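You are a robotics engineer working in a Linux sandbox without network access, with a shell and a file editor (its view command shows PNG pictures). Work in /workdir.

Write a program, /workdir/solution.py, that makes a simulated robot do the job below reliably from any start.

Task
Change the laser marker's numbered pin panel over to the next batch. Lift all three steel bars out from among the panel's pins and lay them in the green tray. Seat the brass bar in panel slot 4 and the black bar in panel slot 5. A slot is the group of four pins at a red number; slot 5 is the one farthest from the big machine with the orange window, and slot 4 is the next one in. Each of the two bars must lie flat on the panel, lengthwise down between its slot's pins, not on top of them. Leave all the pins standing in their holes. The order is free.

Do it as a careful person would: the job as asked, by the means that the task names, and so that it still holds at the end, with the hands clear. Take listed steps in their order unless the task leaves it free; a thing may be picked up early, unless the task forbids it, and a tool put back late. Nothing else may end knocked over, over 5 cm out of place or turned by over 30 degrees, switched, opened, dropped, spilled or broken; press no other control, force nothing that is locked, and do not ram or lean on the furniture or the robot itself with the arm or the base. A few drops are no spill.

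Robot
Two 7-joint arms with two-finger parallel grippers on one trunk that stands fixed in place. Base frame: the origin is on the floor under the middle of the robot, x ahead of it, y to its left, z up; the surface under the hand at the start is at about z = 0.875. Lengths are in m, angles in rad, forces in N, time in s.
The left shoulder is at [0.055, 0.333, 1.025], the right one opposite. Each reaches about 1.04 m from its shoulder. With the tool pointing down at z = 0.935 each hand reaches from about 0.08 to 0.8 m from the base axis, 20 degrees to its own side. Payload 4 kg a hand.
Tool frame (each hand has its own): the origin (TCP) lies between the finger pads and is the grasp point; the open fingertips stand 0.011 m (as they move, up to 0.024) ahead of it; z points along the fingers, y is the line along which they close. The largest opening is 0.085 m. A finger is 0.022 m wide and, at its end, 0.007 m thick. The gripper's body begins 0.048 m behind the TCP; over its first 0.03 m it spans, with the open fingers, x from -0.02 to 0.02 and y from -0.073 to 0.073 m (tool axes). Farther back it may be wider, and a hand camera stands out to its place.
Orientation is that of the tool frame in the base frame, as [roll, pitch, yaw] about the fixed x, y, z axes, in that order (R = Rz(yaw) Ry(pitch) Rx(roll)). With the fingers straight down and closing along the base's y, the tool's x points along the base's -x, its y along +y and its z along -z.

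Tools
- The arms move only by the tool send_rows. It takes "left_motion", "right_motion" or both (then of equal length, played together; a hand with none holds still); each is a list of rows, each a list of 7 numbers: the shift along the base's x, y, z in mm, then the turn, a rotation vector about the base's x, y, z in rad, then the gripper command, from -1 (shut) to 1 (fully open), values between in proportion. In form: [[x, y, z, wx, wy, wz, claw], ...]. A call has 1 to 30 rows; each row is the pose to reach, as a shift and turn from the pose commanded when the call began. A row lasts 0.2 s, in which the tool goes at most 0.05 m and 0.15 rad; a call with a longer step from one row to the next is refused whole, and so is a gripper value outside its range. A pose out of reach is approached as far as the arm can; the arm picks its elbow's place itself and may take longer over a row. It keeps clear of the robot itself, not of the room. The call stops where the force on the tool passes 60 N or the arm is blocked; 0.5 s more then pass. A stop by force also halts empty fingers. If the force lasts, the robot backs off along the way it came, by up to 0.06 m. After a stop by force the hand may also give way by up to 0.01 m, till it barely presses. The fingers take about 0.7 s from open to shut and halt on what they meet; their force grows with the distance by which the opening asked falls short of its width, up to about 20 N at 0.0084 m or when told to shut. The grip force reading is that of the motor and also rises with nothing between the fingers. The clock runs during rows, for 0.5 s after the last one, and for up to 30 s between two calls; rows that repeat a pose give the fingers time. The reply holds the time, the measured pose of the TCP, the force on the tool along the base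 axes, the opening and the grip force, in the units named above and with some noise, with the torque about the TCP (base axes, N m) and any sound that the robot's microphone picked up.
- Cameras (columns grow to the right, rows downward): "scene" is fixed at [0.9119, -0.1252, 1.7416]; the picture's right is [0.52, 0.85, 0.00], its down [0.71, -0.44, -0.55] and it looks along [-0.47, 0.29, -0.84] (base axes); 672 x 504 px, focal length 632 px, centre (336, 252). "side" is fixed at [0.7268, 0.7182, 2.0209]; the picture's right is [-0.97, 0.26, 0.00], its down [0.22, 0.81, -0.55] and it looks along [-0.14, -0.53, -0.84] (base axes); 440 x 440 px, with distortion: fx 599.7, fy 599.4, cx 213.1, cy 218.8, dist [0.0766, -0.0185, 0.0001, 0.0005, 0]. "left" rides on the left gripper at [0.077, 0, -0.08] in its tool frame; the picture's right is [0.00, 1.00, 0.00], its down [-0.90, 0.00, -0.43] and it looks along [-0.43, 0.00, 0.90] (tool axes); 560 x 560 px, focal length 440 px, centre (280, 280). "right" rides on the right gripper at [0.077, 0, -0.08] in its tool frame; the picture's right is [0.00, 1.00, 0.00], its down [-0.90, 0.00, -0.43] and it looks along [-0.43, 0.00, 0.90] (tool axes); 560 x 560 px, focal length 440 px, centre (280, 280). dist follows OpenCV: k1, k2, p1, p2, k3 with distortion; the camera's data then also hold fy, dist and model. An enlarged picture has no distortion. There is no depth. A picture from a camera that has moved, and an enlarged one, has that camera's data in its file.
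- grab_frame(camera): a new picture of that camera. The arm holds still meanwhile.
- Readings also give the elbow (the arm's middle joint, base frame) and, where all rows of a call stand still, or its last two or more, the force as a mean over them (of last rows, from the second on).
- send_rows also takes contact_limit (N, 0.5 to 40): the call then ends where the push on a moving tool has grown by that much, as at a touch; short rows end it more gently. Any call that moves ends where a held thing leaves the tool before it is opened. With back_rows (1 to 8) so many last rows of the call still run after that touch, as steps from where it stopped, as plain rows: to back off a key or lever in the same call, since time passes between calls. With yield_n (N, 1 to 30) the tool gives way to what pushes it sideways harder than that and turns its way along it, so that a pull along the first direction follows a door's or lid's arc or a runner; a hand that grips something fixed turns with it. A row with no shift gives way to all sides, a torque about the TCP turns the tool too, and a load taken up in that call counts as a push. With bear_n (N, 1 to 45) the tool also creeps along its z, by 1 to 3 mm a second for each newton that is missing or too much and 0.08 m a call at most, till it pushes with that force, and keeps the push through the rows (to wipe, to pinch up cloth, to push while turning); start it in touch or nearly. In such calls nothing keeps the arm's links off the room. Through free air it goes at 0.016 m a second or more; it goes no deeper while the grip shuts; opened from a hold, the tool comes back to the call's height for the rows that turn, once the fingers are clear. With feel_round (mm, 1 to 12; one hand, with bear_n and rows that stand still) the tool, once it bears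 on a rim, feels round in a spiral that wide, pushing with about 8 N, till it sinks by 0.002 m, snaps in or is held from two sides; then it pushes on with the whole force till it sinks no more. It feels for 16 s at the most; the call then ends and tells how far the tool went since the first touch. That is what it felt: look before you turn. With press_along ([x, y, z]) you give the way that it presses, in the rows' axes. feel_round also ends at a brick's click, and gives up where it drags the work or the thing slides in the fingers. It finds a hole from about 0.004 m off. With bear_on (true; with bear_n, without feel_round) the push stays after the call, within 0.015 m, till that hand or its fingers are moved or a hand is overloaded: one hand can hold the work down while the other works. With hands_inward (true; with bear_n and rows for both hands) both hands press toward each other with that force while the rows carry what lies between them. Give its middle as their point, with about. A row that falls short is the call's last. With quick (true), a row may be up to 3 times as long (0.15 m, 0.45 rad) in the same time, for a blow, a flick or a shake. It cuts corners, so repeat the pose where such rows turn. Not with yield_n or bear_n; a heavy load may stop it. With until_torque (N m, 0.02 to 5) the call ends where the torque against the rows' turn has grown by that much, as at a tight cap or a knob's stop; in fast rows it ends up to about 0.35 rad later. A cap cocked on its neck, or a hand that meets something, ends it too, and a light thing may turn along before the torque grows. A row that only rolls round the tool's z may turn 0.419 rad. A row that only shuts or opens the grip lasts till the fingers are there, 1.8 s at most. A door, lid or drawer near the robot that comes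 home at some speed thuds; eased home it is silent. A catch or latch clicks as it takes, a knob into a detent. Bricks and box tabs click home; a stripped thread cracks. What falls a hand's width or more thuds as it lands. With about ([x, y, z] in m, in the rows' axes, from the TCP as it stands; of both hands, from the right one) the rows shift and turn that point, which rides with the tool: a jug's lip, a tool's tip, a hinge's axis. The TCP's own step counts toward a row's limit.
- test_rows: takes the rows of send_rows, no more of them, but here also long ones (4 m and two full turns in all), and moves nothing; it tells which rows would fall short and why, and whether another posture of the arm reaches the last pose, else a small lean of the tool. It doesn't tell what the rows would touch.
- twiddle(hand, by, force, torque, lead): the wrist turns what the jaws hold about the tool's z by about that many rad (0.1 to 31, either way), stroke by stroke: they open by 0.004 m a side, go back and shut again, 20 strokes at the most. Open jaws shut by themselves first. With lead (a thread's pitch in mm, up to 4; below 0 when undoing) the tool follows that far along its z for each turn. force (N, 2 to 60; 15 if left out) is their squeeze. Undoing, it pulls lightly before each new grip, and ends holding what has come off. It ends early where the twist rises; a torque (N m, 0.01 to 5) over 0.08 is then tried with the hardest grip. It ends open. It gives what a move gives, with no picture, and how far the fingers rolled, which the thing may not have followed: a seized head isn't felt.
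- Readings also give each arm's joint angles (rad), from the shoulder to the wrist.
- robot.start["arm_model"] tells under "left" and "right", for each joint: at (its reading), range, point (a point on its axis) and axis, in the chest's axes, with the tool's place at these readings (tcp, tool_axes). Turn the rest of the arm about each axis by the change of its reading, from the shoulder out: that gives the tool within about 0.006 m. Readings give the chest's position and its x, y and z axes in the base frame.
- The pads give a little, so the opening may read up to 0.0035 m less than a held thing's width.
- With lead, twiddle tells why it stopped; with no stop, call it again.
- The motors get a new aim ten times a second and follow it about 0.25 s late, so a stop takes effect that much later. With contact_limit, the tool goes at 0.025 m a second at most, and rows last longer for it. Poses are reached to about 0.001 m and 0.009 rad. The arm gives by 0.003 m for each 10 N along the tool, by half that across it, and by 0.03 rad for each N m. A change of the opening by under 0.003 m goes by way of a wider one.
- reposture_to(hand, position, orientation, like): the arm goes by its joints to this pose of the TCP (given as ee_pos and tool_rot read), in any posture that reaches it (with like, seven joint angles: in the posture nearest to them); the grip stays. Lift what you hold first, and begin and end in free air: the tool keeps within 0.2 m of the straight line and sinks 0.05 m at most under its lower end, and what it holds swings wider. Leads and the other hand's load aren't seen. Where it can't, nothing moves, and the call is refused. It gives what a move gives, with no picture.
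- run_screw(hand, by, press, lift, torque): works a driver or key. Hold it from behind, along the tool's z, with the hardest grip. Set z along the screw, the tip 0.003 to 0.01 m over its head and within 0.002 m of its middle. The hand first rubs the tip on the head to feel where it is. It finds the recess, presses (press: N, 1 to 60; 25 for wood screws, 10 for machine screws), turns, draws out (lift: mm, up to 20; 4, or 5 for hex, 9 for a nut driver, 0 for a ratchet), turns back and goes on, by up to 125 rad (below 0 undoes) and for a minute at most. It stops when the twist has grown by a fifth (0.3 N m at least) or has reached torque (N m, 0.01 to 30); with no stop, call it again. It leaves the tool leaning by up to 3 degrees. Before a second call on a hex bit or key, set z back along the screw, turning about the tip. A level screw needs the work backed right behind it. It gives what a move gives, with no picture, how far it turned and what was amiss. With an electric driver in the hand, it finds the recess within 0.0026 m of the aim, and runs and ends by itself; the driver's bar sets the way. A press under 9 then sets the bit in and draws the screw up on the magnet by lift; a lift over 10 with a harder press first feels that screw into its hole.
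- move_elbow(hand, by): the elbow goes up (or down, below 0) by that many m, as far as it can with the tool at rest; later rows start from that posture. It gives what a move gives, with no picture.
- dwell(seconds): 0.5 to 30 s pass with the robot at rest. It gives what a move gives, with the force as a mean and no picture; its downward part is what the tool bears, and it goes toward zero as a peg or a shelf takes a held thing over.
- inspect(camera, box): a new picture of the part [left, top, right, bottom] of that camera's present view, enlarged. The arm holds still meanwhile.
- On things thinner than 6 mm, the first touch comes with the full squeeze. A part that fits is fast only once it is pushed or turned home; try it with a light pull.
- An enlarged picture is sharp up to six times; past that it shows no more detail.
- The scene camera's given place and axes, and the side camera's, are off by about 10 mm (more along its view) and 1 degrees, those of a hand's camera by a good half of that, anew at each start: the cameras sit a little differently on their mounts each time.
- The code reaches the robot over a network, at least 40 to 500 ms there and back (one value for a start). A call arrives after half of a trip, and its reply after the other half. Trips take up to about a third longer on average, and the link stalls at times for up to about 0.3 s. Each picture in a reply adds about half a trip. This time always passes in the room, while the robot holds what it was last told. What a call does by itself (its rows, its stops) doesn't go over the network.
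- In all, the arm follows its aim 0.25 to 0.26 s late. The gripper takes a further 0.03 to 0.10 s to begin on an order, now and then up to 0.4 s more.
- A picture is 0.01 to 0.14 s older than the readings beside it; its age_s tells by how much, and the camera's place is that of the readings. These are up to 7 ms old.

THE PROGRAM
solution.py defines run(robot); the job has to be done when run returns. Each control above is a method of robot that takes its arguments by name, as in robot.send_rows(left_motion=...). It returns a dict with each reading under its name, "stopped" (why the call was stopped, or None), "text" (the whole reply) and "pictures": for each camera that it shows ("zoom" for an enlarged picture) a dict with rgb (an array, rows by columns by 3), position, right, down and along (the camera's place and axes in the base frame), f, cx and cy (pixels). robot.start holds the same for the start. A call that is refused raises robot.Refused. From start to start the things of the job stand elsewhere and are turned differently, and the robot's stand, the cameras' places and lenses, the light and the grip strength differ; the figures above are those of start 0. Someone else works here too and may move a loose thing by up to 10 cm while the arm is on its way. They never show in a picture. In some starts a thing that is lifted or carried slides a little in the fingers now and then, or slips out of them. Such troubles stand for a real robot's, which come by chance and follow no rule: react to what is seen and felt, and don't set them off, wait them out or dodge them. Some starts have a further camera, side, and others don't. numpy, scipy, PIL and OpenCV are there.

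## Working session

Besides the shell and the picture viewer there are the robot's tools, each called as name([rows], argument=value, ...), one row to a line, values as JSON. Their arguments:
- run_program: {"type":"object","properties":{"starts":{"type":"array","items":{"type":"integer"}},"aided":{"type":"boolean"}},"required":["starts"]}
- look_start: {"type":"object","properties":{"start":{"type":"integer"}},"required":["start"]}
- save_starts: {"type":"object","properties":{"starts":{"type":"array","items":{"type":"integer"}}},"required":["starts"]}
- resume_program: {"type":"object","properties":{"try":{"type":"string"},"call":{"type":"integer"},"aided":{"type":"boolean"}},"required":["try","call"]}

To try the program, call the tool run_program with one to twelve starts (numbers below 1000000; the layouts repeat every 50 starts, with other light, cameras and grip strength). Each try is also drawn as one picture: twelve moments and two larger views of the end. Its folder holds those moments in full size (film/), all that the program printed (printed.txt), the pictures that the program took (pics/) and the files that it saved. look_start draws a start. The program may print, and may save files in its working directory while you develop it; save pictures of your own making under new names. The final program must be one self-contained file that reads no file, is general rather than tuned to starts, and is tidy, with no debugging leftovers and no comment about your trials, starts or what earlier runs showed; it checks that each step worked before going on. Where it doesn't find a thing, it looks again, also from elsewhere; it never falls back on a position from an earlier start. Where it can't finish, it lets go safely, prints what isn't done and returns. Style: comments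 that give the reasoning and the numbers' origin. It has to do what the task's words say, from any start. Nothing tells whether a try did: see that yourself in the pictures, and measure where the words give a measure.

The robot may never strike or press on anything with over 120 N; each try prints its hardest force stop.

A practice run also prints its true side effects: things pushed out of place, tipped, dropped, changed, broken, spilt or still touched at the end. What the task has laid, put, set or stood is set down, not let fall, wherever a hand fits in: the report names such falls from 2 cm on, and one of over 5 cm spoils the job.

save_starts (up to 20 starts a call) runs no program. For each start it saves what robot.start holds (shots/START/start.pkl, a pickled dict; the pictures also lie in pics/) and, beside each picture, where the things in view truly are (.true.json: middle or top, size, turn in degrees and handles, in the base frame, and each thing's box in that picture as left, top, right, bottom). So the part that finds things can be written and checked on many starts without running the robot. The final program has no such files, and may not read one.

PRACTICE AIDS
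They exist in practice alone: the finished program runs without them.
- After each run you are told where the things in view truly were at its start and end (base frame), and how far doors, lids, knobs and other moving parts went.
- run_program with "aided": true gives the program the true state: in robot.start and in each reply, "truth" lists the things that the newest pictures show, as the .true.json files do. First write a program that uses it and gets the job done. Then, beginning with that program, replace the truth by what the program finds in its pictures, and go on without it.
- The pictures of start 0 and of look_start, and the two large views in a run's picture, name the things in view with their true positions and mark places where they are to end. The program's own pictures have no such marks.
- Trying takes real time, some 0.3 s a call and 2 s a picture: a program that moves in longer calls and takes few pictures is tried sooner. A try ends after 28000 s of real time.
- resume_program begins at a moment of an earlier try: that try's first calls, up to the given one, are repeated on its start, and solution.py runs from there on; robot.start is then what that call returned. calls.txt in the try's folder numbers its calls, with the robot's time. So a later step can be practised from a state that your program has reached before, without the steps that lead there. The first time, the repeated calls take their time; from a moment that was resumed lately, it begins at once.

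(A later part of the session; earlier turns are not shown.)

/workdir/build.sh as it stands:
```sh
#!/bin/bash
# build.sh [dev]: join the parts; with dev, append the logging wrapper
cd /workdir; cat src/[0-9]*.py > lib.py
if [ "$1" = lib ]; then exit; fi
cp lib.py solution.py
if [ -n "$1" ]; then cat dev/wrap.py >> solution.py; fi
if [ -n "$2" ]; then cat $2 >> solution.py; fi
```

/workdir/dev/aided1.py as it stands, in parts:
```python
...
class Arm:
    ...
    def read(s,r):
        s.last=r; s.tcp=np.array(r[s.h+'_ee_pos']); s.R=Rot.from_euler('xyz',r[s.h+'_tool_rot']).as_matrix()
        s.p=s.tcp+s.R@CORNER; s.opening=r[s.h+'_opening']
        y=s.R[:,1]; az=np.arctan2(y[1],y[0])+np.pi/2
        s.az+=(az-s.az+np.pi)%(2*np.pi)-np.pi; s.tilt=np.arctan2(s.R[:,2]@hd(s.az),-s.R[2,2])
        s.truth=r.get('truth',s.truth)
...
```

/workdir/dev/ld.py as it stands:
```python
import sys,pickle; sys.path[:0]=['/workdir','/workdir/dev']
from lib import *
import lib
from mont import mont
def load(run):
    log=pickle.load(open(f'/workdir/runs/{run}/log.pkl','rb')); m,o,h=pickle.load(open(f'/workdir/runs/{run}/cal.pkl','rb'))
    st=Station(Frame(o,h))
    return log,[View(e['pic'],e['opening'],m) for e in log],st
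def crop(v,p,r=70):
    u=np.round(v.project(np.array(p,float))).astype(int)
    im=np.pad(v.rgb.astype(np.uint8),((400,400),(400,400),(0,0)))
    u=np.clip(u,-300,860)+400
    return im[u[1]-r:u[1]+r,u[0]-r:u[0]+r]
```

```bash
cd /workdir && grep -n -E "^# (survey|choose|pick|set_aside|let_go|see_l)|reach|pic" runs/027_start8920/trace.txt | cut -c1-230 | sed -n 18,75p; cat dev/c4.py
```

```text
50:44 pic 13
52:46 pic 14
53:# survey tray F([0.4202, -0.0447, 0.8754],74.9)[blackF([0.6154, -0.0202, 0.8774],44.9)r0.92 steelF([0.4354, 0.0081, 0.8804],124.9)r0.90 steelF([0.8081, 0.1618, 0.9624],44.9)r0.85 brassF([0.5444, 0.0482, 0.8774],44.9)r0.85 steel
54:47 test every row is in reach
55:# choose_plan [steelF([0.8081, 0.1618, 0.9624],44.9)r0.85] -> [G(t0 a0 l46 o0.028) F([0.4241, -0.0302, 0.8804],329.9) True]
58:50 pic 15
64:# pick [steelF([0.8081, 0.1618, 0.9624],44.9)r0.85 G(t0 a0 l46 o0.028)] -> True
67:56 pic 16
71:# let_go [] -> steelF([0.424, -0.0304, 0.8797],-29.8)r0.85
73:60 pic 17
75:# see_lying [F([0.424, -0.0304, 0.8797],-29.8) 0.0070 0.1047] -> F([0.4236, -0.0296, 0.8797],-29.3)
76:61 test every row is in reach
77:# choose_plan [steelF([0.7601, 0.2156, 0.9624],44.9)r0.81] -> [G(t0 a0 l46 o0.028) F([0.4124, -0.0737, 0.8804],134.9) True]
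80:64 pic 18
86:# pick [steelF([0.7601, 0.2156, 0.9624],44.9)r0.81 G(t0 a0 l46 o0.028)] -> True
87:68 168.8 send24 [0.535, -0.0004, 0.9101] h77.0 l46.0 op0.0131 g31.3 F[0.6, 0.8, -0.4] j[-0.4, 1.6, -2.0, 1.8, -1.6, -1.2, 3.1] right hand out of reach, approached as far as the arm canrow 18 (row 18: joint 7 at its end (1 is at
88:69 test right hand would fall short: row 2, 3 (row 2: joint 7 at its end (1 is at the shoulder); short by 0.068 m and 0.209 rad; another posture of the arm reaches the last pose)
89:70 test every row is in reach
91:72 pic 19
95:# let_go [] -> steelF([0.6752, -0.052, 0.8781],44.7)r0.81
96:# set_aside [<generator object Planner.spare_places a] -> None
102:80 pic 20
104:82 pic 21
106:84 pic 22
108:86 pic 23
109:# survey tray F([0.4202, -0.0447, 0.8754],74.9)[blackF([0.616, -0.02, 0.8774],44.9)r0.93 steelF([0.436, 0.0071, 0.8804],124.9)r0.90 steelF([0.4236, -0.0285, 0.8804],148.9)r0.90 brassF([0.5448, 0.0484, 0.8774],44.9)r0.87 steelF
110:87 test right hand would fall short: row 10 (row 10: the arm would meet the robot's body; short by 0.002 m and 0.14 rad; another posture of the arm reaches the last pose)
112:89 test every row is in reach
113:# choose_plan [steelF([0.436, 0.0071, 0.8804],124.9)r0.90] -> [G(t0 a0 l46 o0.018) F([0.4358, 0.0132, 0.8804],329.9) True]
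118:94 pic 24
124:# pick [steelF([0.436, 0.0071, 0.8804],124.9)r0.90 G(t0 a0 l46 o0.018)] -> True
125:98 247.0 send24 [0.4355, 0.0114, 0.9947] h0.6 l46.2 op0.0128 g30.4 F[0.0, -0.3, -0.7] j[2.1, 0.6, 1.4, 2.0, -0.0, 0.5, -0.9] right hand out of reach, approached as far as the arm canrow 23 (row 23: the arm would meet the robot
126:99 test every row is in reach
128:101 pic 25
132:# let_go [] -> steelF([0.5353, -0.0242, 0.8786],45.2)r0.90
133:# set_aside [<generator object Planner.spare_places a] -> None
139:109 pic 26
141:111 pic 27
143:113 pic 28
145:115 pic 29
146:# survey tray F([0.4202, -0.0447, 0.8754],74.9)[blackF([0.6159, -0.02, 0.8774],44.9)r0.92 steelF([0.4233, -0.029, 0.8804],148.9)r0.88 brassF([0.5447, 0.0481, 0.8774],44.9)r0.86 steelF([0.5349, -0.0239, 0.8774],44.9)r0.73 steel
147:116 test every row is in reach
148:# choose_plan [steelF([0.5349, -0.0239, 0.8774],44.9)r0.73] -> [G(t0 a0 l46 o0.028) F([0.4358, 0.0132, 0.8804],329.9) True]
152:120 pic 30
158:# pick [steelF([0.5349, -0.0239, 0.8774],44.9)r0.73 G(t0 a0 l46 o0.028)] -> True
160:125 pic 31
164:# let_go [] -> steelF([0.4361, 0.0127, 0.8808],-29.8)r0.73
166:129 pic 32
168:# see_lying [F([0.4361, 0.0127, 0.8808],-29.8) 0.0070 0.1047] -> F([0.435, 0.0148, 0.8808],-29.8)
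169:130 test right hand would fall short: row 7, 8, 9, 10 (row 7: joint 7 at its end (1 is at the shoulder); short by 0.025 m and 0.157 rad; another posture of the arm reaches the last pose)
173:134 test every row is in reach
174:# choose_plan [steelF([0.6736, -0.0518, 0.8774],44.9)r0.63] -> [G(t0 a0 l46 o0.028) F([0.4124, -0.0737, 0.8804],134.9) True]
178:138 pic 33
184:# pick [steelF([0.6736, -0.0518, 0.8774],44.9)r0.63 G(t0 a0 l46 o0.028)] -> True
186:143 pic 34
190:# let_go [] -> steelF([0.4111, -0.0743, 0.8788],134.9)r0.63
192:147 pic 35
194:# see_lying [F([0.4111, -0.0743, 0.8788],134.9) 0.0070 0.1047] -> F([0.4117, -0.0741, 0.8788],135.9)
from ld import *
import sys
run,p=sys.argv[1],eval(sys.argv[2])
log,views,st=load(run)
ims=[];lab=[]
first=int(sys.argv[3])
for k,(e,v) in enumerate(zip(log,views)):
    if k<first or not v.shows(np.array([p]))[0]: continue
    pl=st.panel.to_local(v.place)
    ims.append(crop(v,p,100)); lab.append(f"{k} {pl.round(2).tolist()}")
    if len(ims)==int(sys.argv[4]): break
mont(ims,5,300,labels=lab)
```

```bash
cd /workdir && grep -n -E "^# (survey|choose|pick|measure_bar.*None)" runs/027_start8920/trace.txt | cut -c1-330 | tail -14 | head -5; echo; n=$(grep -n "see_lying RAISED" runs/027_start1200/trace.txt | cut -d: -f1); sed -n "$((n-26)),$((n+40))p" runs/027_start1200/trace.txt | grep -E "^#" | cut -c1-260; echo; n=$(grep -n "see_lying RAISED" runs/027_start3406/trace.txt | cut -d: -f1); sed -n "$((n-18)),$((n))p" runs/027_start3406/trace.txt | grep -E "^#" | cut -c1-200
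```

```text
174:# choose_plan [steelF([0.6736, -0.0518, 0.8774],44.9)r0.63] -> [G(t0 a0 l46 o0.028) F([0.4124, -0.0737, 0.8804],134.9) True]
184:# pick [steelF([0.6736, -0.0518, 0.8774],44.9)r0.63 G(t0 a0 l46 o0.028)] -> True
196:# choose_plan [blackF([0.6159, -0.02, 0.8774],44.9)r0.92] -> [G(t0 a0 l46 o0.028) F([0.7075, 0.2634, 0.9624],44.9) True]
201:# measure_bar [V F([0.6159, -0.02, 0.8774],44.9)] -> None
202:# pick RAISED Setback('the bar or the tray is no longer where it was')

# choose_plan [brassF([0.473, 0.0492, 0.8772],45.0)r0.84] -> [G(t0 a0 l46 o0.028) F([0.6874, 0.2136, 0.9622],45.0) True]
# measure_bar [V F([0.473, 0.0492, 0.8772],45.0)] -> F([0.4744, 0.0513, 0.8772],45.0)
# lower [P([0.4745, 0.0514, 0.8768],45.0,46)] -> -0.0023
# pick [brassF([0.473, 0.0492, 0.8772],45.0)r0.84 G(t0 a0 l46 o0.028)] -> True
# measure_bar [V F([0.5973, 0.0927, 0.9942],45.0)] -> F([0.6008, 0.0966, 0.9942],45.0)
# aim_at_slot [] -> [F([0.6874, 0.2134, 0.9622],45.0) P([0.684, 0.2096, 0.9622],45.0,46)]
# lower [P([0.684, 0.2096, 0.9622],45.0,46)] -> 0.0091
# lower [P([0.6848, 0.2087, 0.9622],45.0,46)] -> 0.0002
# let_go [] -> brassF([0.6847, 0.208, 0.9623],45.0)r0.84
# measure_bar [V F([0.6874, 0.2134, 0.9622],45.0)] -> F([0.6835, 0.2088, 0.9622],45.0)
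# see_lying RAISED Setback('the bar did not stay where it was set down')
# survey tray F([0.3583, -0.0074, 0.8752],82.5)[blackF([0.6363, 0.2637, 0.9622],45.0)r0.92 steelF([0.3727, 0.0365, 0.8802],113.0)r0.90 steelF([0.3535, -0.0495, 0.8802],113.0)r0.85 steelF([0.3598, -0.0068, 0.8802],129.0)r0.81 brassF([0.6838, 0.2087, 0.9622],45.
# choose_plan [brassF([0.6838, 0.2087, 0.9622],45.0)r0.74] -> [G(t0 a0 l46 o0.028) F([0.6874, 0.2136, 0.9622],45.0) True]
# measure_bar [V F([0.6838, 0.2087, 0.9622],45.0)] -> F([0.6833, 0.2085, 0.9622],45.0)
# lower [P([0.6834, 0.2086, 0.9618],45.0,46)] -> -0.0000
# pick [brassF([0.6838, 0.2087, 0.9622],45.0)r0.74 G(t0 a0 l46 o0.028)] -> True
# measure_bar [V F([0.5958, 0.0945, 0.9947],44.9)] -> F([0.5963, 0.0961, 0.9947],44.9)
# aim_at_slot [] -> [F([0.6875, 0.2136, 0.9622],45.0) P([0.6871, 0.2121, 0.9622],45.0,46)]
# lower [P([0.6871, 0.2121, 0.9622],45.0,46)] -> 0.0086
# lower [P([0.6866, 0.2125, 0.9622],45.0,46)] -> 0.0047
# lower [P([0.6866, 0.2125, 0.9622],45.0,46)] -> 0.0001
# let_go [] -> brassF([0.6856, 0.2125, 0.9622],45.0)r0.74

# measure_bar [V F([0.6423, 0.0237, 0.9623],77.0)] -> F([0.6437, 0.0306, 0.9623],78.5)
# lower [P([0.6469, 0.0464, 0.9619],78.5,46)] -> -0.0002
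# pick [steelF([0.6423, 0.0237, 0.9623],77.0)r0.61 G(t0 a0.016 l46 o0.028)] -> True
# lower [P([0.3939, -0.0849, 0.8803],132.0,46)] -> -0.0005
# let_go [] -> steelF([0.4051, -0.0947, 0.8796],132.0)r0.61
# measure_bar [V F([0.4051, -0.0947, 0.8796],132.0)] -> F([0.4101, -0.0999, 0.8796],132.0)
# see_lying RAISED Setback('the bar did not stay where it was set down')
```

```bash
cd /workdir && ./build.sh dev
```

```text
(no output)
```

run_program(starts=[20001,21002,22004,23005,24007,25009,26010,27012,28013,29015,30016,31018])

```text
start 20001: the program ran to its end; ended at 232 s after 111 calls; force stops 0; side effects: none; picture: runs/028_start20001/film.png
truly, at the start (base frame, m): steel bar middle [0.69, 0.215, 0.965], turned 135.0 degrees; done tray top [0.468, -0.12, 0.881], turned -150.0 degrees; brass bar middle [0.474, 0.049, 0.878], turned 135.0 degrees; panel slot 4 top [0.687, 0.212, 0.962], turned 135.0 degrees; black aluminium bar middle [0.563, -0.014, 0.88], turned 15.0 degrees; panel slot 5 top [0.636, 0.262, 0.962], turned 135.0 degrees; steel bar middle [0.737, 0.161, 0.965], turned 135.0 degrees; steel bar middle [0.788, 0.111, 0.965], turned 135.0 degrees; marked-parts tray middle [0.468, -0.12, 0.883], turned -150.0 degrees; locating pin middle [0.61, 0.251, 0.963], turned 135.0 degrees; locating pin middle [0.625, 0.236, 0.963], turned 135.0 degrees; locating pin middle [0.647, 0.288, 0.963], turned 135.0 degrees
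truly, at the end (base frame, m): steel bar middle [0.44, -0.138, 0.884], turned -150.0 degrees; done tray top [0.468, -0.12, 0.881], turned -150.0 degrees; brass bar middle [0.687, 0.212, 0.965], turned 135.0 degrees; panel slot 4 top [0.687, 0.212, 0.962], turned 135.0 degrees; black aluminium bar middle [0.636, 0.261, 0.965], turned -45.0 degrees; panel slot 5 top [0.636, 0.262, 0.962], turned 135.0 degrees; steel bar middle [0.478, -0.113, 0.884], turned -150.0 degrees; steel bar middle [0.518, -0.089, 0.884], turned -150.0 degrees; gauge lever middle [0.321, 0.788, 1.07], turned to -0.0 degrees (shut 0.0, open 30.0); gauge plunger middle [0.356, 0.752, 1.012], slid to -0.0 (shut 0.0, open 0.014); marked-parts tray middle [0.468, -0.12, 0.883], turned -150.0 degrees; degreaser spray middle [0.216, 0.81, 1.01], turned -60.0 degrees; thickness gauge middle [0.339, 0.735, 0.98], turned 135.0 degrees; parts scale middle [0.495, 0.608, 0.884], turned 135.0 degrees; station three button flap middle [0.577, -0.459, 0.893], turned to -0.0 degrees (shut 0.0, open 115.0); station three start button middle [0.583, -0.464, 0.891], slid to -0.0 (shut 0.0, open 0.004)
truly, parts that move: gauge lever turns from 0 (shut) to 30 (open) degrees: -0 at the start, -0 to -0 on the way, -0 at the end; gauge plunger slides from 0 (shut) to 14 (open) mm: -0 at the start, -0 to -0 on the way, -0 at the end; parts scale tare button slides from 0 (shut) to 2 (open) mm: -0 at the start, -0 to -0 on the way, -0 at the end; station three button flap turns from 0 (shut) to 115 (open) degrees: -0 at the start, -0 to -0 on the way, -0 at the end; station two button flap turns from 0 (shut) to 115 (open) degrees: -0 at the start, -0 to -0 on the way, -0 at the end; station two start button slides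 from 0 (shut) to 4 (open) mm: -0 at the start, -0 to -0 on the way, -0 at the end; station three start button slides from 0 (shut) to 4 (open) mm: -0 at the start, -0 to -0 on the way, -0 at the end
The panel is changed over.

start 21002: the program ran to its end; ended at 264 s after 110 calls; force stops 0; side effects: none; picture: runs/028_start21002/film.png
truly, at the start (base frame, m): steel bar middle [0.69, 0.215, 0.965], turned 135.0 degrees; done tray top [0.435, -0.115, 0.881], turned 140.0 degrees; brass bar middle [0.474, 0.049, 0.878], turned 135.0 degrees; panel slot 4 top [0.687, 0.212, 0.962], turned 135.0 degrees; black aluminium bar middle [0.54, 0.001, 0.88], turned -108.0 degrees; panel slot 5 top [0.636, 0.262, 0.962], turned 135.0 degrees; steel bar middle [0.737, 0.161, 0.965], turned 135.0 degrees; steel bar middle [0.788, 0.111, 0.965], turned 135.0 degrees; marked-parts tray middle [0.435, -0.115, 0.883], turned 140.0 degrees; locating pin middle [0.61, 0.251, 0.963], turned 135.0 degrees; locating pin middle [0.625, 0.236, 0.963], turned 135.0 degrees; locating pin middle [0.647, 0.288, 0.963], turned 135.0 degrees; locating pin middle [0.662, 0.273, 0.963], turned 135.0 degrees; locating pin middle [0.661, 0.201, 0.963], turned 135.0 degrees; locating pin middle [0.676, 0.186, 0.963], turned 135.0 degrees; locating pin middle [0.698, 0.238, 0.963], turned 135.0 degrees
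truly, at the end (base frame, m): steel bar middle [0.41, -0.12, 0.883], turned -130.0 degrees; done tray top [0.434, -0.115, 0.881], turned 139.0 degrees; brass bar middle [0.688, 0.211, 0.965], turned 136.0 degrees; panel slot 4 top [0.687, 0.212, 0.962], turned 135.0 degrees; black aluminium bar middle [0.636, 0.263, 0.965], turned -45.0 degrees; panel slot 5 top [0.636, 0.262, 0.962], turned 135.0 degrees; steel bar middle [0.466, -0.145, 0.884], turned -177.0 degrees; steel bar middle [0.413, -0.074, 0.884], turned -133.0 degrees; gauge lever middle [0.321, 0.788, 1.07], turned to -0.0 degrees (shut 0.0, open 30.0); marked-parts tray middle [0.434, -0.115, 0.883], turned 139.0 degrees; gauge plunger middle [0.356, 0.752, 1.012], slid to -0.0 (shut 0.0, open 0.014); degreaser spray middle [0.216, 0.81, 1.01], turned -60.0 degrees; thickness gauge middle [0.339, 0.735, 0.98], turned 135.0 degrees; parts scale middle [0.495, 0.608, 0.884], turned 135.0 degrees; station three button flap middle [0.577, -0.459, 0.893], turned to -0.0 degrees (shut 0.0, open 115.0); station three start button middle [0.583, -0.464, 0.891], slid to -0.0 (shut 0.0, open 0.004)
truly, parts that move: gauge lever turns from 0 (shut) to 30 (open) degrees: -0 at the start, -0 to -0 on the way, -0 at the end; gauge plunger slides from 0 (shut) to 14 (open) mm: -0 at the start, -0 to -0 on the way, -0 at the end; parts scale tare button slides from 0 (shut) to 2 (open) mm: -0 at the start, -0 to -0 on the way, -0 at the end; station three button flap turns from 0 (shut) to 115 (open) degrees: -0 at the start, -0 to -0 on the way, -0 at the end; station two button flap turns from 0 (shut) to 115 (open) degrees: -0 at the start, -0 to -0 on the way, -0 at the end; station two start button slides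 from 0 (shut) to 4 (open) mm: -0 at the start, -0 to -0 on the way, -0 at the end; station three start button slides from 0 (shut) to 4 (open) mm: -0 at the start, -0 to -0 on the way, -0 at the end
The panel is changed over.

start 22004: the program ran to its end; ended at 275 s after 133 calls; force stops 0; side effects: none; picture: runs/028_start22004/film.png
truly, at the start (base frame, m): steel bar middle [0.69, 0.215, 0.965], turned 135.0 degrees; done tray top [0.621, -0.162, 0.88], turned -55.0 degrees; brass bar middle [0.474, 0.049, 0.878], turned 135.0 degrees; panel slot 4 top [0.687, 0.212, 0.962], turned 135.0 degrees; black aluminium bar middle [0.552, -0.007, 0.88], turned -34.0 degrees; panel slot 5 top [0.636, 0.262, 0.962], turned 135.0 degrees; steel bar middle [0.737, 0.161, 0.965], turned 135.0 degrees; steel bar middle [0.788, 0.111, 0.965], turned 135.0 degrees; marked-parts tray middle [0.621, -0.162, 0.882], turned -55.0 degrees; locating pin middle [0.61, 0.251, 0.963], turned 135.0 degrees; locating pin middle [0.625, 0.236, 0.963], turned 135.0 degrees; locating pin middle [0.647, 0.288, 0.963], turned 135.0 degrees; locating pin middle [0.661, 0.201, 0.963], turned 135.0 degrees; locating pin middle [0.662, 0.273, 0.963], turned 135.0 degrees; locating pin middle [0.676, 0.186, 0.963], turned 135.0 degrees; locating pin middle [0.711, 0.15, 0.963], turned 135.0 degrees
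truly, at the end (base frame, m): steel bar middle [0.596, -0.123, 0.884], turned -25.0 degrees; done tray top [0.619, -0.16, 0.88], turned -55.0 degrees; brass bar middle [0.687, 0.212, 0.965], turned 135.0 degrees; panel slot 4 top [0.687, 0.212, 0.962], turned 135.0 degrees; black aluminium bar middle [0.637, 0.264, 0.965], turned -45.0 degrees; panel slot 5 top [0.636, 0.262, 0.962], turned 135.0 degrees; steel bar middle [0.655, -0.211, 0.882], turned 124.0 degrees; steel bar middle [0.622, -0.163, 0.883], turned 140.0 degrees; gauge lever middle [0.321, 0.788, 1.07], turned to -0.0 degrees (shut 0.0, open 30.0); gauge plunger middle [0.356, 0.752, 1.012], slid to -0.0 (shut 0.0, open 0.014); degreaser spray trigger middle [0.197, 0.841, 1.1], turned to -0.0 degrees (shut 0.0, open 20.0); degreaser spray middle [0.216, 0.81, 1.01], turned -60.0 degrees; thickness gauge middle [0.339, 0.735, 0.98], turned 135.0 degrees; marked-parts tray middle [0.619, -0.16, 0.882], turned -55.0 degrees; parts scale middle [0.495, 0.608, 0.884], turned 135.0 degrees; glass cleaner spray middle [0.156, 0.919, 1.01], turned -75.0 degrees
truly, parts that move: gauge lever turns from 0 (shut) to 30 (open) degrees: -0 at the start, -0 to -0 on the way, -0 at the end; gauge plunger slides from 0 (shut) to 14 (open) mm: -0 at the start, -0 to -0 on the way, -0 at the end; degreaser spray trigger turns from 0 (shut) to 20 (open) degrees: -0 at the start, -0 to -0 on the way, -0 at the end; station two button flap turns from 0 (shut) to 115 (open) degrees: -0 at the start, -0 to -0 on the way, -0 at the end; station two start button slides from 0 (shut) to 4 (open) mm: -0 at the start, -0 to -0 on the way, -0 at the end; station one button flap turns from 0 (shut) to 115 (open) degrees: -0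 at the start, -0 to -0 on the way, -0 at the end; station one start button slides from 0 (shut) to 4 (open) mm: -0 at the start, -0 to -0 on the way, -0 at the end
Setback: stopped in row 7 (right hand): the held thing left the tool; the commanded pose is now the measured one
The panel is changed over.

start 23005: the program ran to its end; ended at 466 s after 208 calls; force stops 0; side effects: none; picture: runs/028_start23005/film.png
truly, at the start (base frame, m): steel bar middle [0.725, 0.179, 0.965], turned 135.0 degrees; done tray top [0.484, -0.223, 0.879], turned 157.0 degrees; brass bar middle [0.509, 0.014, 0.878], turned 135.0 degrees; panel slot 4 top [0.722, 0.176, 0.962], turned 135.0 degrees; black aluminium bar middle [0.571, -0.071, 0.88], turned -119.0 degrees; panel slot 5 top [0.672, 0.227, 0.962], turned 135.0 degrees; steel bar middle [0.773, 0.126, 0.965], turned 135.0 degrees; steel bar middle [0.823, 0.075, 0.965], turned 135.0 degrees; marked-parts tray middle [0.484, -0.223, 0.881], turned 157.0 degrees; locating pin middle [0.646, 0.216, 0.963], turned 135.0 degrees; locating pin middle [0.661, 0.201, 0.963], turned 135.0 degrees; locating pin middle [0.683, 0.253, 0.963], turned 135.0 degrees; locating pin middle [0.696, 0.165, 0.963], turned 135.0 degrees; locating pin middle [0.698, 0.238, 0.963], turned 135.0 degrees
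truly, at the end (base frame, m): steel bar middle [0.443, -0.206, 0.882], turned -172.0 degrees; done tray top [0.484, -0.223, 0.879], turned 157.0 degrees; brass bar middle [0.723, 0.176, 0.965], turned -45.0 degrees; panel slot 4 top [0.722, 0.176, 0.962], turned 135.0 degrees; black aluminium bar middle [0.672, 0.229, 0.965], turned -45.0 degrees; panel slot 5 top [0.672, 0.227, 0.962], turned 135.0 degrees; steel bar middle [0.541, -0.243, 0.882], turned 157.0 degrees; steel bar middle [0.485, -0.222, 0.882], turned 173.0 degrees; marked-parts tray middle [0.484, -0.223, 0.881], turned 157.0 degrees; gauge plunger middle [0.392, 0.717, 1.012], slid to -0.0 (shut 0.0, open 0.014); degreaser spray middle [0.251, 0.774, 1.01], turned -60.0 degrees; thickness gauge middle [0.375, 0.7, 0.98], turned 135.0 degrees; glass cleaner spray middle [0.191, 0.884, 1.01], turned -75.0 degrees; station three button flap middle [0.613, -0.494, 0.893], turned to -0.0 degrees (shut 0.0, open 115.0); parts scale middle [0.53, 0.573, 0.884], turned 135.0 degrees; station three start button middle [0.618, -0.499, 0.891], slid to -0.0 (shut 0.0, open 0.004)
truly, parts that move: gauge plunger slides from 0 (shut) to 14 (open) mm: -0 at the start, -0 to -0 on the way, -0 at the end; parts scale tare button slides from 0 (shut) to 2 (open) mm: -0 at the start, -0 to -0 on the way, -0 at the end; station three button flap turns from 0 (shut) to 115 (open) degrees: -0 at the start, -0 to -0 on the way, -0 at the end; station three start button slides from 0 (shut) to 4 (open) mm: -0 at the start, -0 to -0 on the way, -0 at the end; station two button flap turns from 0 (shut) to 115 (open) degrees: -0 at the start, -0 to -0 on the way, -0 at the end; station two start button slides from 0 (shut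) to 4 (open) mm: -0 at the start, -0 to -0 on the way, -0 at the end
Setback: the bar did not stay where it was set down
Setback: the bar slipped out of the fingers
Setback: stopped in row 6 (right hand): the held thing left the tool; the commanded pose is now the measured one
The panel is changed over.

start 24007: the program ran to its end; ended at 317 s after 150 calls; force stops 0; side effects: none; picture: runs/028_start24007/film.png
truly, at the start (base frame, m): steel bar middle [0.69, 0.215, 0.965], turned 135.0 degrees; done tray top [0.373, -0.002, 0.88], turned -59.0 degrees; brass bar middle [0.474, 0.049, 0.878], turned 135.0 degrees; panel slot 4 top [0.687, 0.212, 0.962], turned 135.0 degrees; black aluminium bar middle [0.52, -0.043, 0.88], turned -48.0 degrees; panel slot 5 top [0.636, 0.262, 0.962], turned 135.0 degrees; steel bar middle [0.737, 0.161, 0.965], turned 135.0 degrees; steel bar middle [0.788, 0.111, 0.965], turned 135.0 degrees; marked-parts tray middle [0.373, -0.002, 0.882], turned -59.0 degrees; locating pin middle [0.61, 0.251, 0.963], turned 135.0 degrees; locating pin middle [0.625, 0.236, 0.963], turned 135.0 degrees; locating pin middle [0.647, 0.288, 0.963], turned 135.0 degrees; locating pin middle [0.662, 0.273, 0.963], turned 135.0 degrees; locating pin middle [0.661, 0.201, 0.963], turned 135.0 degrees; locating pin middle [0.676, 0.186, 0.963], turned 135.0 degrees; locating pin middle [0.698, 0.238, 0.963], turned 135.0 degrees
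truly, at the end (base frame, m): steel bar middle [0.403, -0.034, 0.884], turned -163.0 degrees; done tray top [0.373, -0.002, 0.88], turned -59.0 degrees; brass bar middle [0.687, 0.212, 0.965], turned 135.0 degrees; panel slot 4 top [0.687, 0.212, 0.962], turned 135.0 degrees; black aluminium bar middle [0.636, 0.264, 0.965], turned -44.0 degrees; panel slot 5 top [0.636, 0.262, 0.962], turned 135.0 degrees; steel bar middle [0.358, 0.04, 0.883], turned -133.0 degrees; steel bar middle [0.356, -0.009, 0.883], turned -133.0 degrees; gauge plunger middle [0.356, 0.752, 1.012], slid to -0.0 (shut 0.0, open 0.014); marked-parts tray middle [0.373, -0.002, 0.882], turned -59.0 degrees; degreaser spray middle [0.216, 0.81, 1.01], turned -60.0 degrees; thickness gauge middle [0.339, 0.735, 0.98], turned 135.0 degrees; parts scale middle [0.495, 0.608, 0.884], turned 135.0 degrees; glass cleaner spray middle [0.156, 0.919, 1.01], turned -75.0 degrees; parts scale tare button middle [0.517, 0.708, 0.894], slid to -0.0 (shut 0.0, open 0.002); rubber stamp middle [0.488, 0.813, 0.914], turned 135.0 degrees
truly, parts that move: gauge plunger slides from 0 (shut) to 14 (open) mm: -0 at the start, -0 to -0 on the way, -0 at the end; parts scale tare button slides from 0 (shut) to 2 (open) mm: -0 at the start, -0 to -0 on the way, -0 at the end
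Setback: stopped in row 8 (right hand): the held thing left the tool; the commanded pose is now the measured one
The panel is changed over.

start 25009: the program ran to its end; ended at 266 s after 114 calls; force stops 0; side effects: none; picture: runs/028_start25009/film.png
truly, at the start (base frame, m): steel bar middle [0.69, 0.215, 0.965], turned 135.0 degrees; done tray top [0.355, -0.078, 0.88], turned -175.0 degrees; brass bar middle [0.474, 0.049, 0.878], turned 135.0 degrees; panel slot 4 top [0.687, 0.212, 0.962], turned 135.0 degrees; black aluminium bar middle [0.544, -0.021, 0.88], turned 135.0 degrees; panel slot 5 top [0.636, 0.262, 0.962], turned 135.0 degrees; steel bar middle [0.737, 0.161, 0.965], turned 135.0 degrees; steel bar middle [0.788, 0.111, 0.965], turned 135.0 degrees; locating pin middle [0.61, 0.251, 0.963], turned 135.0 degrees; marked-parts tray middle [0.355, -0.078, 0.882], turned -175.0 degrees; locating pin middle [0.625, 0.236, 0.963], turned 135.0 degrees; locating pin middle [0.647, 0.288, 0.963], turned 135.0 degrees; locating pin middle [0.662, 0.273, 0.963], turned 135.0 degrees; locating pin middle [0.661, 0.201, 0.963], turned 135.0 degrees; locating pin middle [0.676, 0.186, 0.963], turned 135.0 degrees; locating pin middle [0.698, 0.238, 0.963], turned 135.0 degrees
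truly, at the end (base frame, m): steel bar middle [0.412, -0.072, 0.884], turned -161.0 degrees; done tray top [0.355, -0.078, 0.88], turned -175.0 degrees; brass bar middle [0.687, 0.212, 0.965], turned 135.0 degrees; panel slot 4 top [0.687, 0.212, 0.962], turned 135.0 degrees; black aluminium bar middle [0.638, 0.262, 0.965], turned 134.0 degrees; panel slot 5 top [0.636, 0.262, 0.962], turned 135.0 degrees; steel bar middle [0.369, -0.076, 0.883], turned -160.0 degrees; steel bar middle [0.322, -0.078, 0.883], turned -145.0 degrees; gauge lever middle [0.321, 0.788, 1.07], turned to -0.0 degrees (shut 0.0, open 30.0); gauge plunger middle [0.356, 0.752, 1.012], slid to -0.0 (shut 0.0, open 0.014); marked-parts tray middle [0.355, -0.078, 0.882], turned -175.0 degrees; degreaser spray middle [0.216, 0.81, 1.01], turned -60.0 degrees; thickness gauge middle [0.339, 0.735, 0.98], turned 135.0 degrees; parts scale middle [0.495, 0.608, 0.884], turned 135.0 degrees; station three button flap middle [0.577, -0.459, 0.893], turned to -0.0 degrees (shut 0.0, open 115.0); station three start button middle [0.583, -0.464, 0.891], slid to -0.0 (shut 0.0, open 0.004)
truly, parts that move: gauge lever turns from 0 (shut) to 30 (open) degrees: -0 at the start, -0 to -0 on the way, -0 at the end; gauge plunger slides from 0 (shut) to 14 (open) mm: -0 at the start, -0 to -0 on the way, -0 at the end; parts scale tare button slides from 0 (shut) to 2 (open) mm: -0 at the start, -0 to -0 on the way, -0 at the end; station three button flap turns from 0 (shut) to 115 (open) degrees: -0 at the start, -0 to -0 on the way, -0 at the end; station three start button slides from 0 (shut) to 4 (open) mm: -0 at the start, -0 to -0 on the way, -0 at the end
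The panel is changed over.

start 26010: the program ran to its end; ended at 258 s after 121 calls; force stops 0; side effects: none; picture: runs/028_start26010/film.png
truly, at the start (base frame, m): steel bar middle [0.69, 0.215, 0.965], turned 135.0 degrees; done tray top [0.628, -0.124, 0.88], turned -42.0 degrees; brass bar middle [0.474, 0.049, 0.878], turned 135.0 degrees; panel slot 4 top [0.687, 0.212, 0.962], turned 135.0 degrees; black aluminium bar middle [0.544, -0.021, 0.88], turned 135.0 degrees; panel slot 5 top [0.636, 0.262, 0.962], turned 135.0 degrees; steel bar middle [0.737, 0.161, 0.965], turned 135.0 degrees; steel bar middle [0.788, 0.111, 0.965], turned 135.0 degrees; locating pin middle [0.61, 0.251, 0.963], turned 135.0 degrees; locating pin middle [0.625, 0.236, 0.963], turned 135.0 degrees; locating pin middle [0.647, 0.288, 0.963], turned 135.0 degrees; locating pin middle [0.661, 0.201, 0.963], turned 135.0 degrees; locating pin middle [0.662, 0.273, 0.963], turned 135.0 degrees; locating pin middle [0.676, 0.186, 0.963], turned 135.0 degrees; locating pin middle [0.698, 0.238, 0.963], turned 135.0 degrees; locating pin middle [0.713, 0.223, 0.963], turned 135.0 degrees
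truly, at the end (base frame, m): steel bar middle [0.664, -0.157, 0.883], turned 138.0 degrees; done tray top [0.628, -0.124, 0.88], turned -42.0 degrees; brass bar middle [0.687, 0.212, 0.965], turned 135.0 degrees; panel slot 4 top [0.687, 0.212, 0.962], turned 135.0 degrees; black aluminium bar middle [0.638, 0.263, 0.965], turned 135.0 degrees; panel slot 5 top [0.636, 0.262, 0.962], turned 135.0 degrees; steel bar middle [0.63, -0.126, 0.883], turned 138.0 degrees; steel bar middle [0.597, -0.095, 0.884], turned 153.0 degrees; gauge lever middle [0.321, 0.788, 1.07], turned to -0.0 degrees (shut 0.0, open 30.0); gauge plunger middle [0.356, 0.752, 1.012], slid to -0.0 (shut 0.0, open 0.014); degreaser spray middle [0.216, 0.81, 1.01], turned -60.0 degrees; thickness gauge middle [0.339, 0.735, 0.98], turned 135.0 degrees; marked-parts tray middle [0.628, -0.124, 0.882], turned -42.0 degrees; parts scale middle [0.495, 0.608, 0.884], turned 135.0 degrees; glass cleaner spray middle [0.156, 0.919, 1.01], turned -75.0 degrees; station two button flap middle [0.754, -0.282, 0.893], turned to -0.0 degrees (shut 0.0, open 115.0)
truly, parts that move: gauge plunger slides from 0 (shut) to 14 (open) mm: -0 at the start, -0 to -0 on the way, -0 at the end; station two button flap turns from 0 (shut) to 115 (open) degrees: -0 at the start, -0 to -0 on the way, -0 at the end; station two start button slides from 0 (shut) to 4 (open) mm: -0 at the start, -0 to -0 on the way, -0 at the end; station one button flap turns from 0 (shut) to 115 (open) degrees: -0 at the start, -0 to -0 on the way, -0 at the end; gauge lever turns from 0 (shut) to 30 (open) degrees: -0 at the start, -0 to -0 on the way, -0 at the end
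The panel is changed over.

start 27012: the program ran to its end; ended at 241 s after 109 calls; force stops 0; side effects: none; picture: runs/028_start27012/film.png
truly, at the start (base frame, m): steel bar middle [0.725, 0.25, 0.965], turned 135.0 degrees; done tray top [0.411, 0.032, 0.88], turned -61.0 degrees; brass bar middle [0.509, 0.085, 0.878], turned 135.0 degrees; panel slot 4 top [0.722, 0.247, 0.962], turned 135.0 degrees; black aluminium bar middle [0.58, 0.014, 0.88], turned 135.0 degrees; panel slot 5 top [0.672, 0.298, 0.962], turned 135.0 degrees; steel bar middle [0.773, 0.196, 0.965], turned 135.0 degrees; steel bar middle [0.823, 0.146, 0.965], turned 135.0 degrees; marked-parts tray middle [0.411, 0.032, 0.882], turned -61.0 degrees; locating pin middle [0.646, 0.287, 0.963], turned 135.0 degrees; locating pin middle [0.661, 0.272, 0.963], turned 135.0 degrees; locating pin middle [0.683, 0.324, 0.963], turned 135.0 degrees; locating pin middle [0.696, 0.236, 0.963], turned 135.0 degrees; locating pin middle [0.698, 0.309, 0.963], turned 135.0 degrees; locating pin middle [0.711, 0.221, 0.963], turned 135.0 degrees; locating pin middle [0.733, 0.273, 0.963], turned 135.0 degrees
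truly, at the end (base frame, m): steel bar middle [0.389, 0.036, 0.883], turned -135.0 degrees; done tray top [0.411, 0.032, 0.88], turned -61.0 degrees; brass bar middle [0.723, 0.246, 0.965], turned 135.0 degrees; panel slot 4 top [0.722, 0.247, 0.962], turned 135.0 degrees; black aluminium bar middle [0.674, 0.299, 0.965], turned 135.0 degrees; panel slot 5 top [0.672, 0.298, 0.962], turned 135.0 degrees; steel bar middle [0.395, 0.078, 0.883], turned -135.0 degrees; steel bar middle [0.433, -0.005, 0.883], turned -180.0 degrees; marked-parts tray middle [0.411, 0.032, 0.882], turned -61.0 degrees; station three button flap middle [0.613, -0.423, 0.893], turned to -0.0 degrees (shut 0.0, open 115.0); station three start button middle [0.618, -0.428, 0.891], slid to -0.0 (shut 0.0, open 0.004); station two button flap middle [0.79, -0.246, 0.893], turned to -0.0 degrees (shut 0.0, open 115.0); station two start button middle [0.795, -0.252, 0.891], slid to -0.0 (shut 0.0, open 0.004)
truly, parts that move: station three button flap turns from 0 (shut) to 115 (open) degrees: -0 at the start, -0 to -0 on the way, -0 at the end; station three start button slides from 0 (shut) to 4 (open) mm: -0 at the start, -0 to -0 on the way, -0 at the end; station two button flap turns from 0 (shut) to 115 (open) degrees: -0 at the start, -0 to -0 on the way, -0 at the end; station two start button slides from 0 (shut) to 4 (open) mm: -0 at the start, -0 to -0 on the way, -0 at the end
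The panel is changed over.

start 28013: the program ran to its end; ended at 287 s after 142 calls; force stops 0; side effects: none; picture: runs/028_start28013/film.png
truly, at the start (base frame, m): steel bar middle [0.725, 0.179, 0.965], turned 135.0 degrees; done tray top [0.37, -0.045, 0.879], turned -155.0 degrees; brass bar middle [0.509, 0.014, 0.878], turned 135.0 degrees; panel slot 4 top [0.722, 0.176, 0.962], turned 135.0 degrees; black aluminium bar middle [0.585, -0.076, 0.88], turned 67.0 degrees; panel slot 5 top [0.672, 0.227, 0.962], turned 135.0 degrees; steel bar middle [0.773, 0.126, 0.965], turned 135.0 degrees; steel bar middle [0.823, 0.075, 0.965], turned 135.0 degrees; locating pin middle [0.646, 0.216, 0.963], turned 135.0 degrees; marked-parts tray middle [0.37, -0.045, 0.881], turned -155.0 degrees; locating pin middle [0.661, 0.201, 0.963], turned 135.0 degrees; locating pin middle [0.683, 0.253, 0.963], turned 135.0 degrees; locating pin middle [0.698, 0.238, 0.963], turned 135.0 degrees; locating pin middle [0.696, 0.165, 0.963], turned 135.0 degrees; locating pin middle [0.711, 0.15, 0.963], turned 135.0 degrees; locating pin middle [0.733, 0.202, 0.963], turned 135.0 degrees
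truly, at the end (base frame, m): steel bar middle [0.369, -0.046, 0.882], turned -156.0 degrees; done tray top [0.37, -0.045, 0.879], turned -155.0 degrees; brass bar middle [0.723, 0.178, 0.965], turned 135.0 degrees; panel slot 4 top [0.722, 0.176, 0.962], turned 135.0 degrees; black aluminium bar middle [0.671, 0.226, 0.965], turned 135.0 degrees; panel slot 5 top [0.672, 0.227, 0.962], turned 135.0 degrees; steel bar middle [0.41, -0.026, 0.882], turned -156.0 degrees; steel bar middle [0.332, -0.064, 0.882], turned -141.0 degrees; gauge lever middle [0.356, 0.753, 1.07], turned to -0.0 degrees (shut 0.0, open 30.0); gauge plunger middle [0.392, 0.717, 1.012], slid to -0.0 (shut 0.0, open 0.014); degreaser spray middle [0.251, 0.774, 1.01], turned -60.0 degrees; marked-parts tray middle [0.37, -0.045, 0.881], turned -155.0 degrees; thickness gauge middle [0.375, 0.7, 0.98], turned 135.0 degrees; glass cleaner spray middle [0.191, 0.884, 1.01], turned -75.0 degrees; station three button flap middle [0.613, -0.494, 0.893], turned to -0.0 degrees (shut 0.0, open 115.0); station three start button middle [0.618, -0.499, 0.891], slid to -0.0 (shut 0.0, open 0.004)
truly, parts that move: gauge lever turns from 0 (shut) to 30 (open) degrees: -0 at the start, -0 to -0 on the way, -0 at the end; gauge plunger slides from 0 (shut) to 14 (open) mm: -0 at the start, -0 to -0 on the way, -0 at the end; parts scale tare button slides from 0 (shut) to 2 (open) mm: -0 at the start, -0 to -0 on the way, -0 at the end; station three button flap turns from 0 (shut) to 115 (open) degrees: -0 at the start, -0 to -0 on the way, -0 at the end; station three start button slides from 0 (shut) to 4 (open) mm: -0 at the start, -0 to -0 on the way, -0 at the end
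Setback: stopped in row 8 (right hand): the held thing left the tool; the commanded pose is now the measured one
The panel is changed over.

start 29015: the program ran to its end; ended at 283 s after 117 calls; force stops 0; side effects: none; picture: runs/028_start29015/film.png
truly, at the start (base frame, m): steel bar middle [0.725, 0.179, 0.965], turned 135.0 degrees; done tray top [0.517, -0.224, 0.88], turned 42.0 degrees; brass bar middle [0.509, 0.014, 0.878], turned 135.0 degrees; panel slot 4 top [0.722, 0.176, 0.962], turned 135.0 degrees; black aluminium bar middle [0.582, -0.046, 0.88], turned 98.0 degrees; panel slot 5 top [0.672, 0.227, 0.962], turned 135.0 degrees; steel bar middle [0.773, 0.126, 0.965], turned 135.0 degrees; steel bar middle [0.823, 0.075, 0.965], turned 135.0 degrees; marked-parts tray middle [0.517, -0.224, 0.882], turned 42.0 degrees; locating pin middle [0.646, 0.216, 0.963], turned 135.0 degrees; locating pin middle [0.661, 0.201, 0.963], turned 135.0 degrees; locating pin middle [0.683, 0.253, 0.963], turned 135.0 degrees; locating pin middle [0.696, 0.165, 0.963], turned 135.0 degrees; locating pin middle [0.698, 0.238, 0.963], turned 135.0 degrees; locating pin middle [0.711, 0.15, 0.963], turned 135.0 degrees
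truly, at the end (base frame, m): steel bar middle [0.528, -0.214, 0.884], turned -138.0 degrees; done tray top [0.517, -0.224, 0.88], turned 42.0 degrees; brass bar middle [0.723, 0.178, 0.965], turned 135.0 degrees; panel slot 4 top [0.722, 0.176, 0.962], turned 135.0 degrees; black aluminium bar middle [0.671, 0.227, 0.965], turned 135.0 degrees; panel slot 5 top [0.672, 0.227, 0.962], turned 135.0 degrees; steel bar middle [0.561, -0.184, 0.884], turned -138.0 degrees; steel bar middle [0.495, -0.246, 0.883], turned -138.0 degrees; marked-parts tray middle [0.517, -0.224, 0.882], turned 42.0 degrees; degreaser spray middle [0.251, 0.774, 1.01], turned -60.0 degrees; glass cleaner spray middle [0.191, 0.884, 1.01], turned -75.0 degrees; station three button flap middle [0.613, -0.494, 0.893], turned to -0.0 degrees (shut 0.0, open 115.0); parts scale middle [0.53, 0.573, 0.884], turned 135.0 degrees; station three start button middle [0.618, -0.499, 0.891], slid to -0.0 (shut 0.0, open 0.004); station two button flap middle [0.79, -0.317, 0.893], turned to -0.0 degrees (shut 0.0, open 115.0); station two start button middle [0.795, -0.322, 0.891], slid to -0.0 (shut 0.0, open 0.004)
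truly, parts that move: station three button flap turns from 0 (shut) to 115 (open) degrees: -0 at the start, -0 to -0 on the way, -0 at the end; station three start button slides from 0 (shut) to 4 (open) mm: -0 at the start, -0 to -0 on the way, -0 at the end; station two button flap turns from 0 (shut) to 115 (open) degrees: -0 at the start, -0 to -0 on the way, -0 at the end; station two start button slides from 0 (shut) to 4 (open) mm: -0 at the start, -0 to -0 on the way, -0 at the end
The panel is changed over.

start 30016: the program ran to its end; ended at 234 s after 114 calls; force stops 0; side effects: none; picture: runs/028_start30016/film.png
truly, at the start (base frame, m): steel bar middle [0.725, 0.25, 0.965], turned 135.0 degrees; done tray top [0.394, -0.005, 0.879], turned 80.0 degrees; brass bar middle [0.509, 0.085, 0.878], turned 135.0 degrees; panel slot 4 top [0.722, 0.247, 0.962], turned 135.0 degrees; black aluminium bar middle [0.58, 0.014, 0.88], turned 135.0 degrees; panel slot 5 top [0.672, 0.298, 0.962], turned 135.0 degrees; steel bar middle [0.773, 0.196, 0.965], turned 135.0 degrees; steel bar middle [0.823, 0.146, 0.965], turned 135.0 degrees; marked-parts tray middle [0.394, -0.005, 0.881], turned 80.0 degrees; locating pin middle [0.646, 0.287, 0.963], turned 135.0 degrees; locating pin middle [0.661, 0.272, 0.963], turned 135.0 degrees; locating pin middle [0.683, 0.324, 0.963], turned 135.0 degrees; locating pin middle [0.696, 0.236, 0.963], turned 135.0 degrees; locating pin middle [0.698, 0.309, 0.963], turned 135.0 degrees; locating pin middle [0.711, 0.221, 0.963], turned 135.0 degrees; locating pin middle [0.733, 0.273, 0.963], turned 135.0 degrees
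truly, at the end (base frame, m): steel bar middle [0.403, 0.039, 0.882], turned -131.0 degrees; done tray top [0.394, -0.005, 0.879], turned 80.0 degrees; brass bar middle [0.722, 0.247, 0.965], turned 135.0 degrees; panel slot 4 top [0.722, 0.247, 0.962], turned 135.0 degrees; black aluminium bar middle [0.672, 0.298, 0.965], turned 135.0 degrees; panel slot 5 top [0.672, 0.298, 0.962], turned 135.0 degrees; steel bar middle [0.389, -0.051, 0.882], turned -131.0 degrees; steel bar middle [0.394, -0.005, 0.882], turned -131.0 degrees; gauge lever middle [0.356, 0.823, 1.07], turned to -0.0 degrees (shut 0.0, open 30.0); marked-parts tray middle [0.394, -0.005, 0.881], turned 80.0 degrees; gauge plunger middle [0.392, 0.788, 1.012], slid to -0.0 (shut 0.0, open 0.014); degreaser spray middle [0.251, 0.845, 1.01], turned -60.0 degrees; thickness gauge middle [0.375, 0.771, 0.98], turned 135.0 degrees; station three button flap middle [0.613, -0.423, 0.893], turned to -0.0 degrees (shut 0.0, open 115.0); station three start button middle [0.618, -0.428, 0.891], slid to -0.0 (shut 0.0, open 0.004); parts scale middle [0.53, 0.643, 0.884], turned 135.0 degrees
truly, parts that move: gauge lever turns from 0 (shut) to 30 (open) degrees: -0 at the start, -0 to -0 on the way, -0 at the end; gauge plunger slides from 0 (shut) to 14 (open) mm: -0 at the start, -0 to -0 on the way, -0 at the end; station three button flap turns from 0 (shut) to 115 (open) degrees: -0 at the start, -0 to -0 on the way, -0 at the end; station three start button slides from 0 (shut) to 4 (open) mm: -0 at the start, -0 to -0 on the way, -0 at the end
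The panel is changed over.

start 31018: the program ran to its end; ended at 270 s after 121 calls; force stops 0; side effects: none; picture: runs/028_start31018/film.png
truly, at the start (base frame, m): steel bar middle [0.69, 0.215, 0.965], turned 135.0 degrees; done tray top [0.46, -0.155, 0.881], turned 174.0 degrees; brass bar middle [0.474, 0.049, 0.878], turned 135.0 degrees; panel slot 4 top [0.687, 0.212, 0.962], turned 135.0 degrees; black aluminium bar middle [0.527, -0.019, 0.88], turned -93.0 degrees; panel slot 5 top [0.636, 0.262, 0.962], turned 135.0 degrees; steel bar middle [0.737, 0.161, 0.965], turned 135.0 degrees; steel bar middle [0.788, 0.111, 0.965], turned 135.0 degrees; marked-parts tray middle [0.46, -0.155, 0.883], turned 174.0 degrees; locating pin middle [0.61, 0.251, 0.963], turned 135.0 degrees; locating pin middle [0.625, 0.236, 0.963], turned 135.0 degrees; locating pin middle [0.647, 0.288, 0.963], turned 135.0 degrees; locating pin middle [0.661, 0.201, 0.963], turned 135.0 degrees; locating pin middle [0.662, 0.273, 0.963], turned 135.0 degrees
truly, at the end (base frame, m): steel bar middle [0.429, -0.155, 0.883], turned -171.0 degrees; done tray top [0.46, -0.155, 0.881], turned 175.0 degrees; brass bar middle [0.688, 0.212, 0.965], turned 135.0 degrees; panel slot 4 top [0.687, 0.212, 0.962], turned 135.0 degrees; black aluminium bar middle [0.636, 0.263, 0.965], turned -45.0 degrees; panel slot 5 top [0.636, 0.262, 0.962], turned 135.0 degrees; steel bar middle [0.52, -0.164, 0.884], turned 174.0 degrees; steel bar middle [0.476, -0.158, 0.883], turned 174.0 degrees; gauge lever middle [0.321, 0.788, 1.07], turned to -0.0 degrees (shut 0.0, open 30.0); marked-parts tray middle [0.46, -0.155, 0.883], turned 175.0 degrees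; gauge plunger middle [0.356, 0.752, 1.012], slid to -0.0 (shut 0.0, open 0.014); degreaser spray middle [0.216, 0.81, 1.01], turned -60.0 degrees; thickness gauge middle [0.339, 0.735, 0.98], turned 135.0 degrees; parts scale middle [0.495, 0.608, 0.884], turned 135.0 degrees; glass cleaner spray middle [0.156, 0.919, 1.01], turned -75.0 degrees; station three button flap middle [0.577, -0.459, 0.893], turned to -0.0 degrees (shut 0.0, open 115.0)
truly, parts that move: gauge lever turns from 0 (shut) to 30 (open) degrees: -0 at the start, -0 to -0 on the way, -0 at the end; gauge plunger slides from 0 (shut) to 14 (open) mm: -0 at the start, -0 to -0 on the way, -0 at the end; station three button flap turns from 0 (shut) to 115 (open) degrees: -0 at the start, -0 to -0 on the way, -0 at the end; station two button flap turns from 0 (shut) to 115 (open) degrees: -0 at the start, -0 to -0 on the way, -0 at the end; station two start button slides from 0 (shut) to 4 (open) mm: -0 at the start, -0 to -0 on the way, -0 at the end; station three start button slides from 0 (shut) to 4 (open) mm: -0 at the start, -0 to -0 on the way, -0 at the end
The panel is changed over.
```

```bash
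cd /workdir && ./build.sh && awk 'length>100' solution.py; python -m pyflakes solution.py 2>&1 | head; python - <<'EOF'
import ast,re,collections
s=open('/workdir/solution.py').read(); t=ast.parse(s)
words=collections.Counter(re.findall(r'[A-Za-z_]\w*',s))
names=[n.name for n in ast.walk(t) if isinstance(n,(ast.FunctionDef,ast.ClassDef))]+[x.id for n in t.body if isinstance(n,ast.Assign) for g in n.targets for x in ast.walk(g) if isinstance(x,ast.Name)]
print('unused:',[n for n in names if words[n]<2])
EOF
grep -n -i -E "truth|pickle|open\(|imwrite|\.save|debug|trial|earlier|start [0-9]|starts|todo|sleep" solution.py; grep -n "print(" solution.py; md5sum solution.py; cp solution.py dev/final_candidate.py
```

```text
python3.13: No module named pyflakes
unused: []
1422:                print(f"Setback: {setback}")
1434:            print(f"The hand could not be lifted clear: {setback}")
1456:    print("Not done: " + "; ".join(undone) + "." if undone else "The panel is changed over.")
046bd2b5b1ffc90de665dae49c68cf7d  solution.py
```

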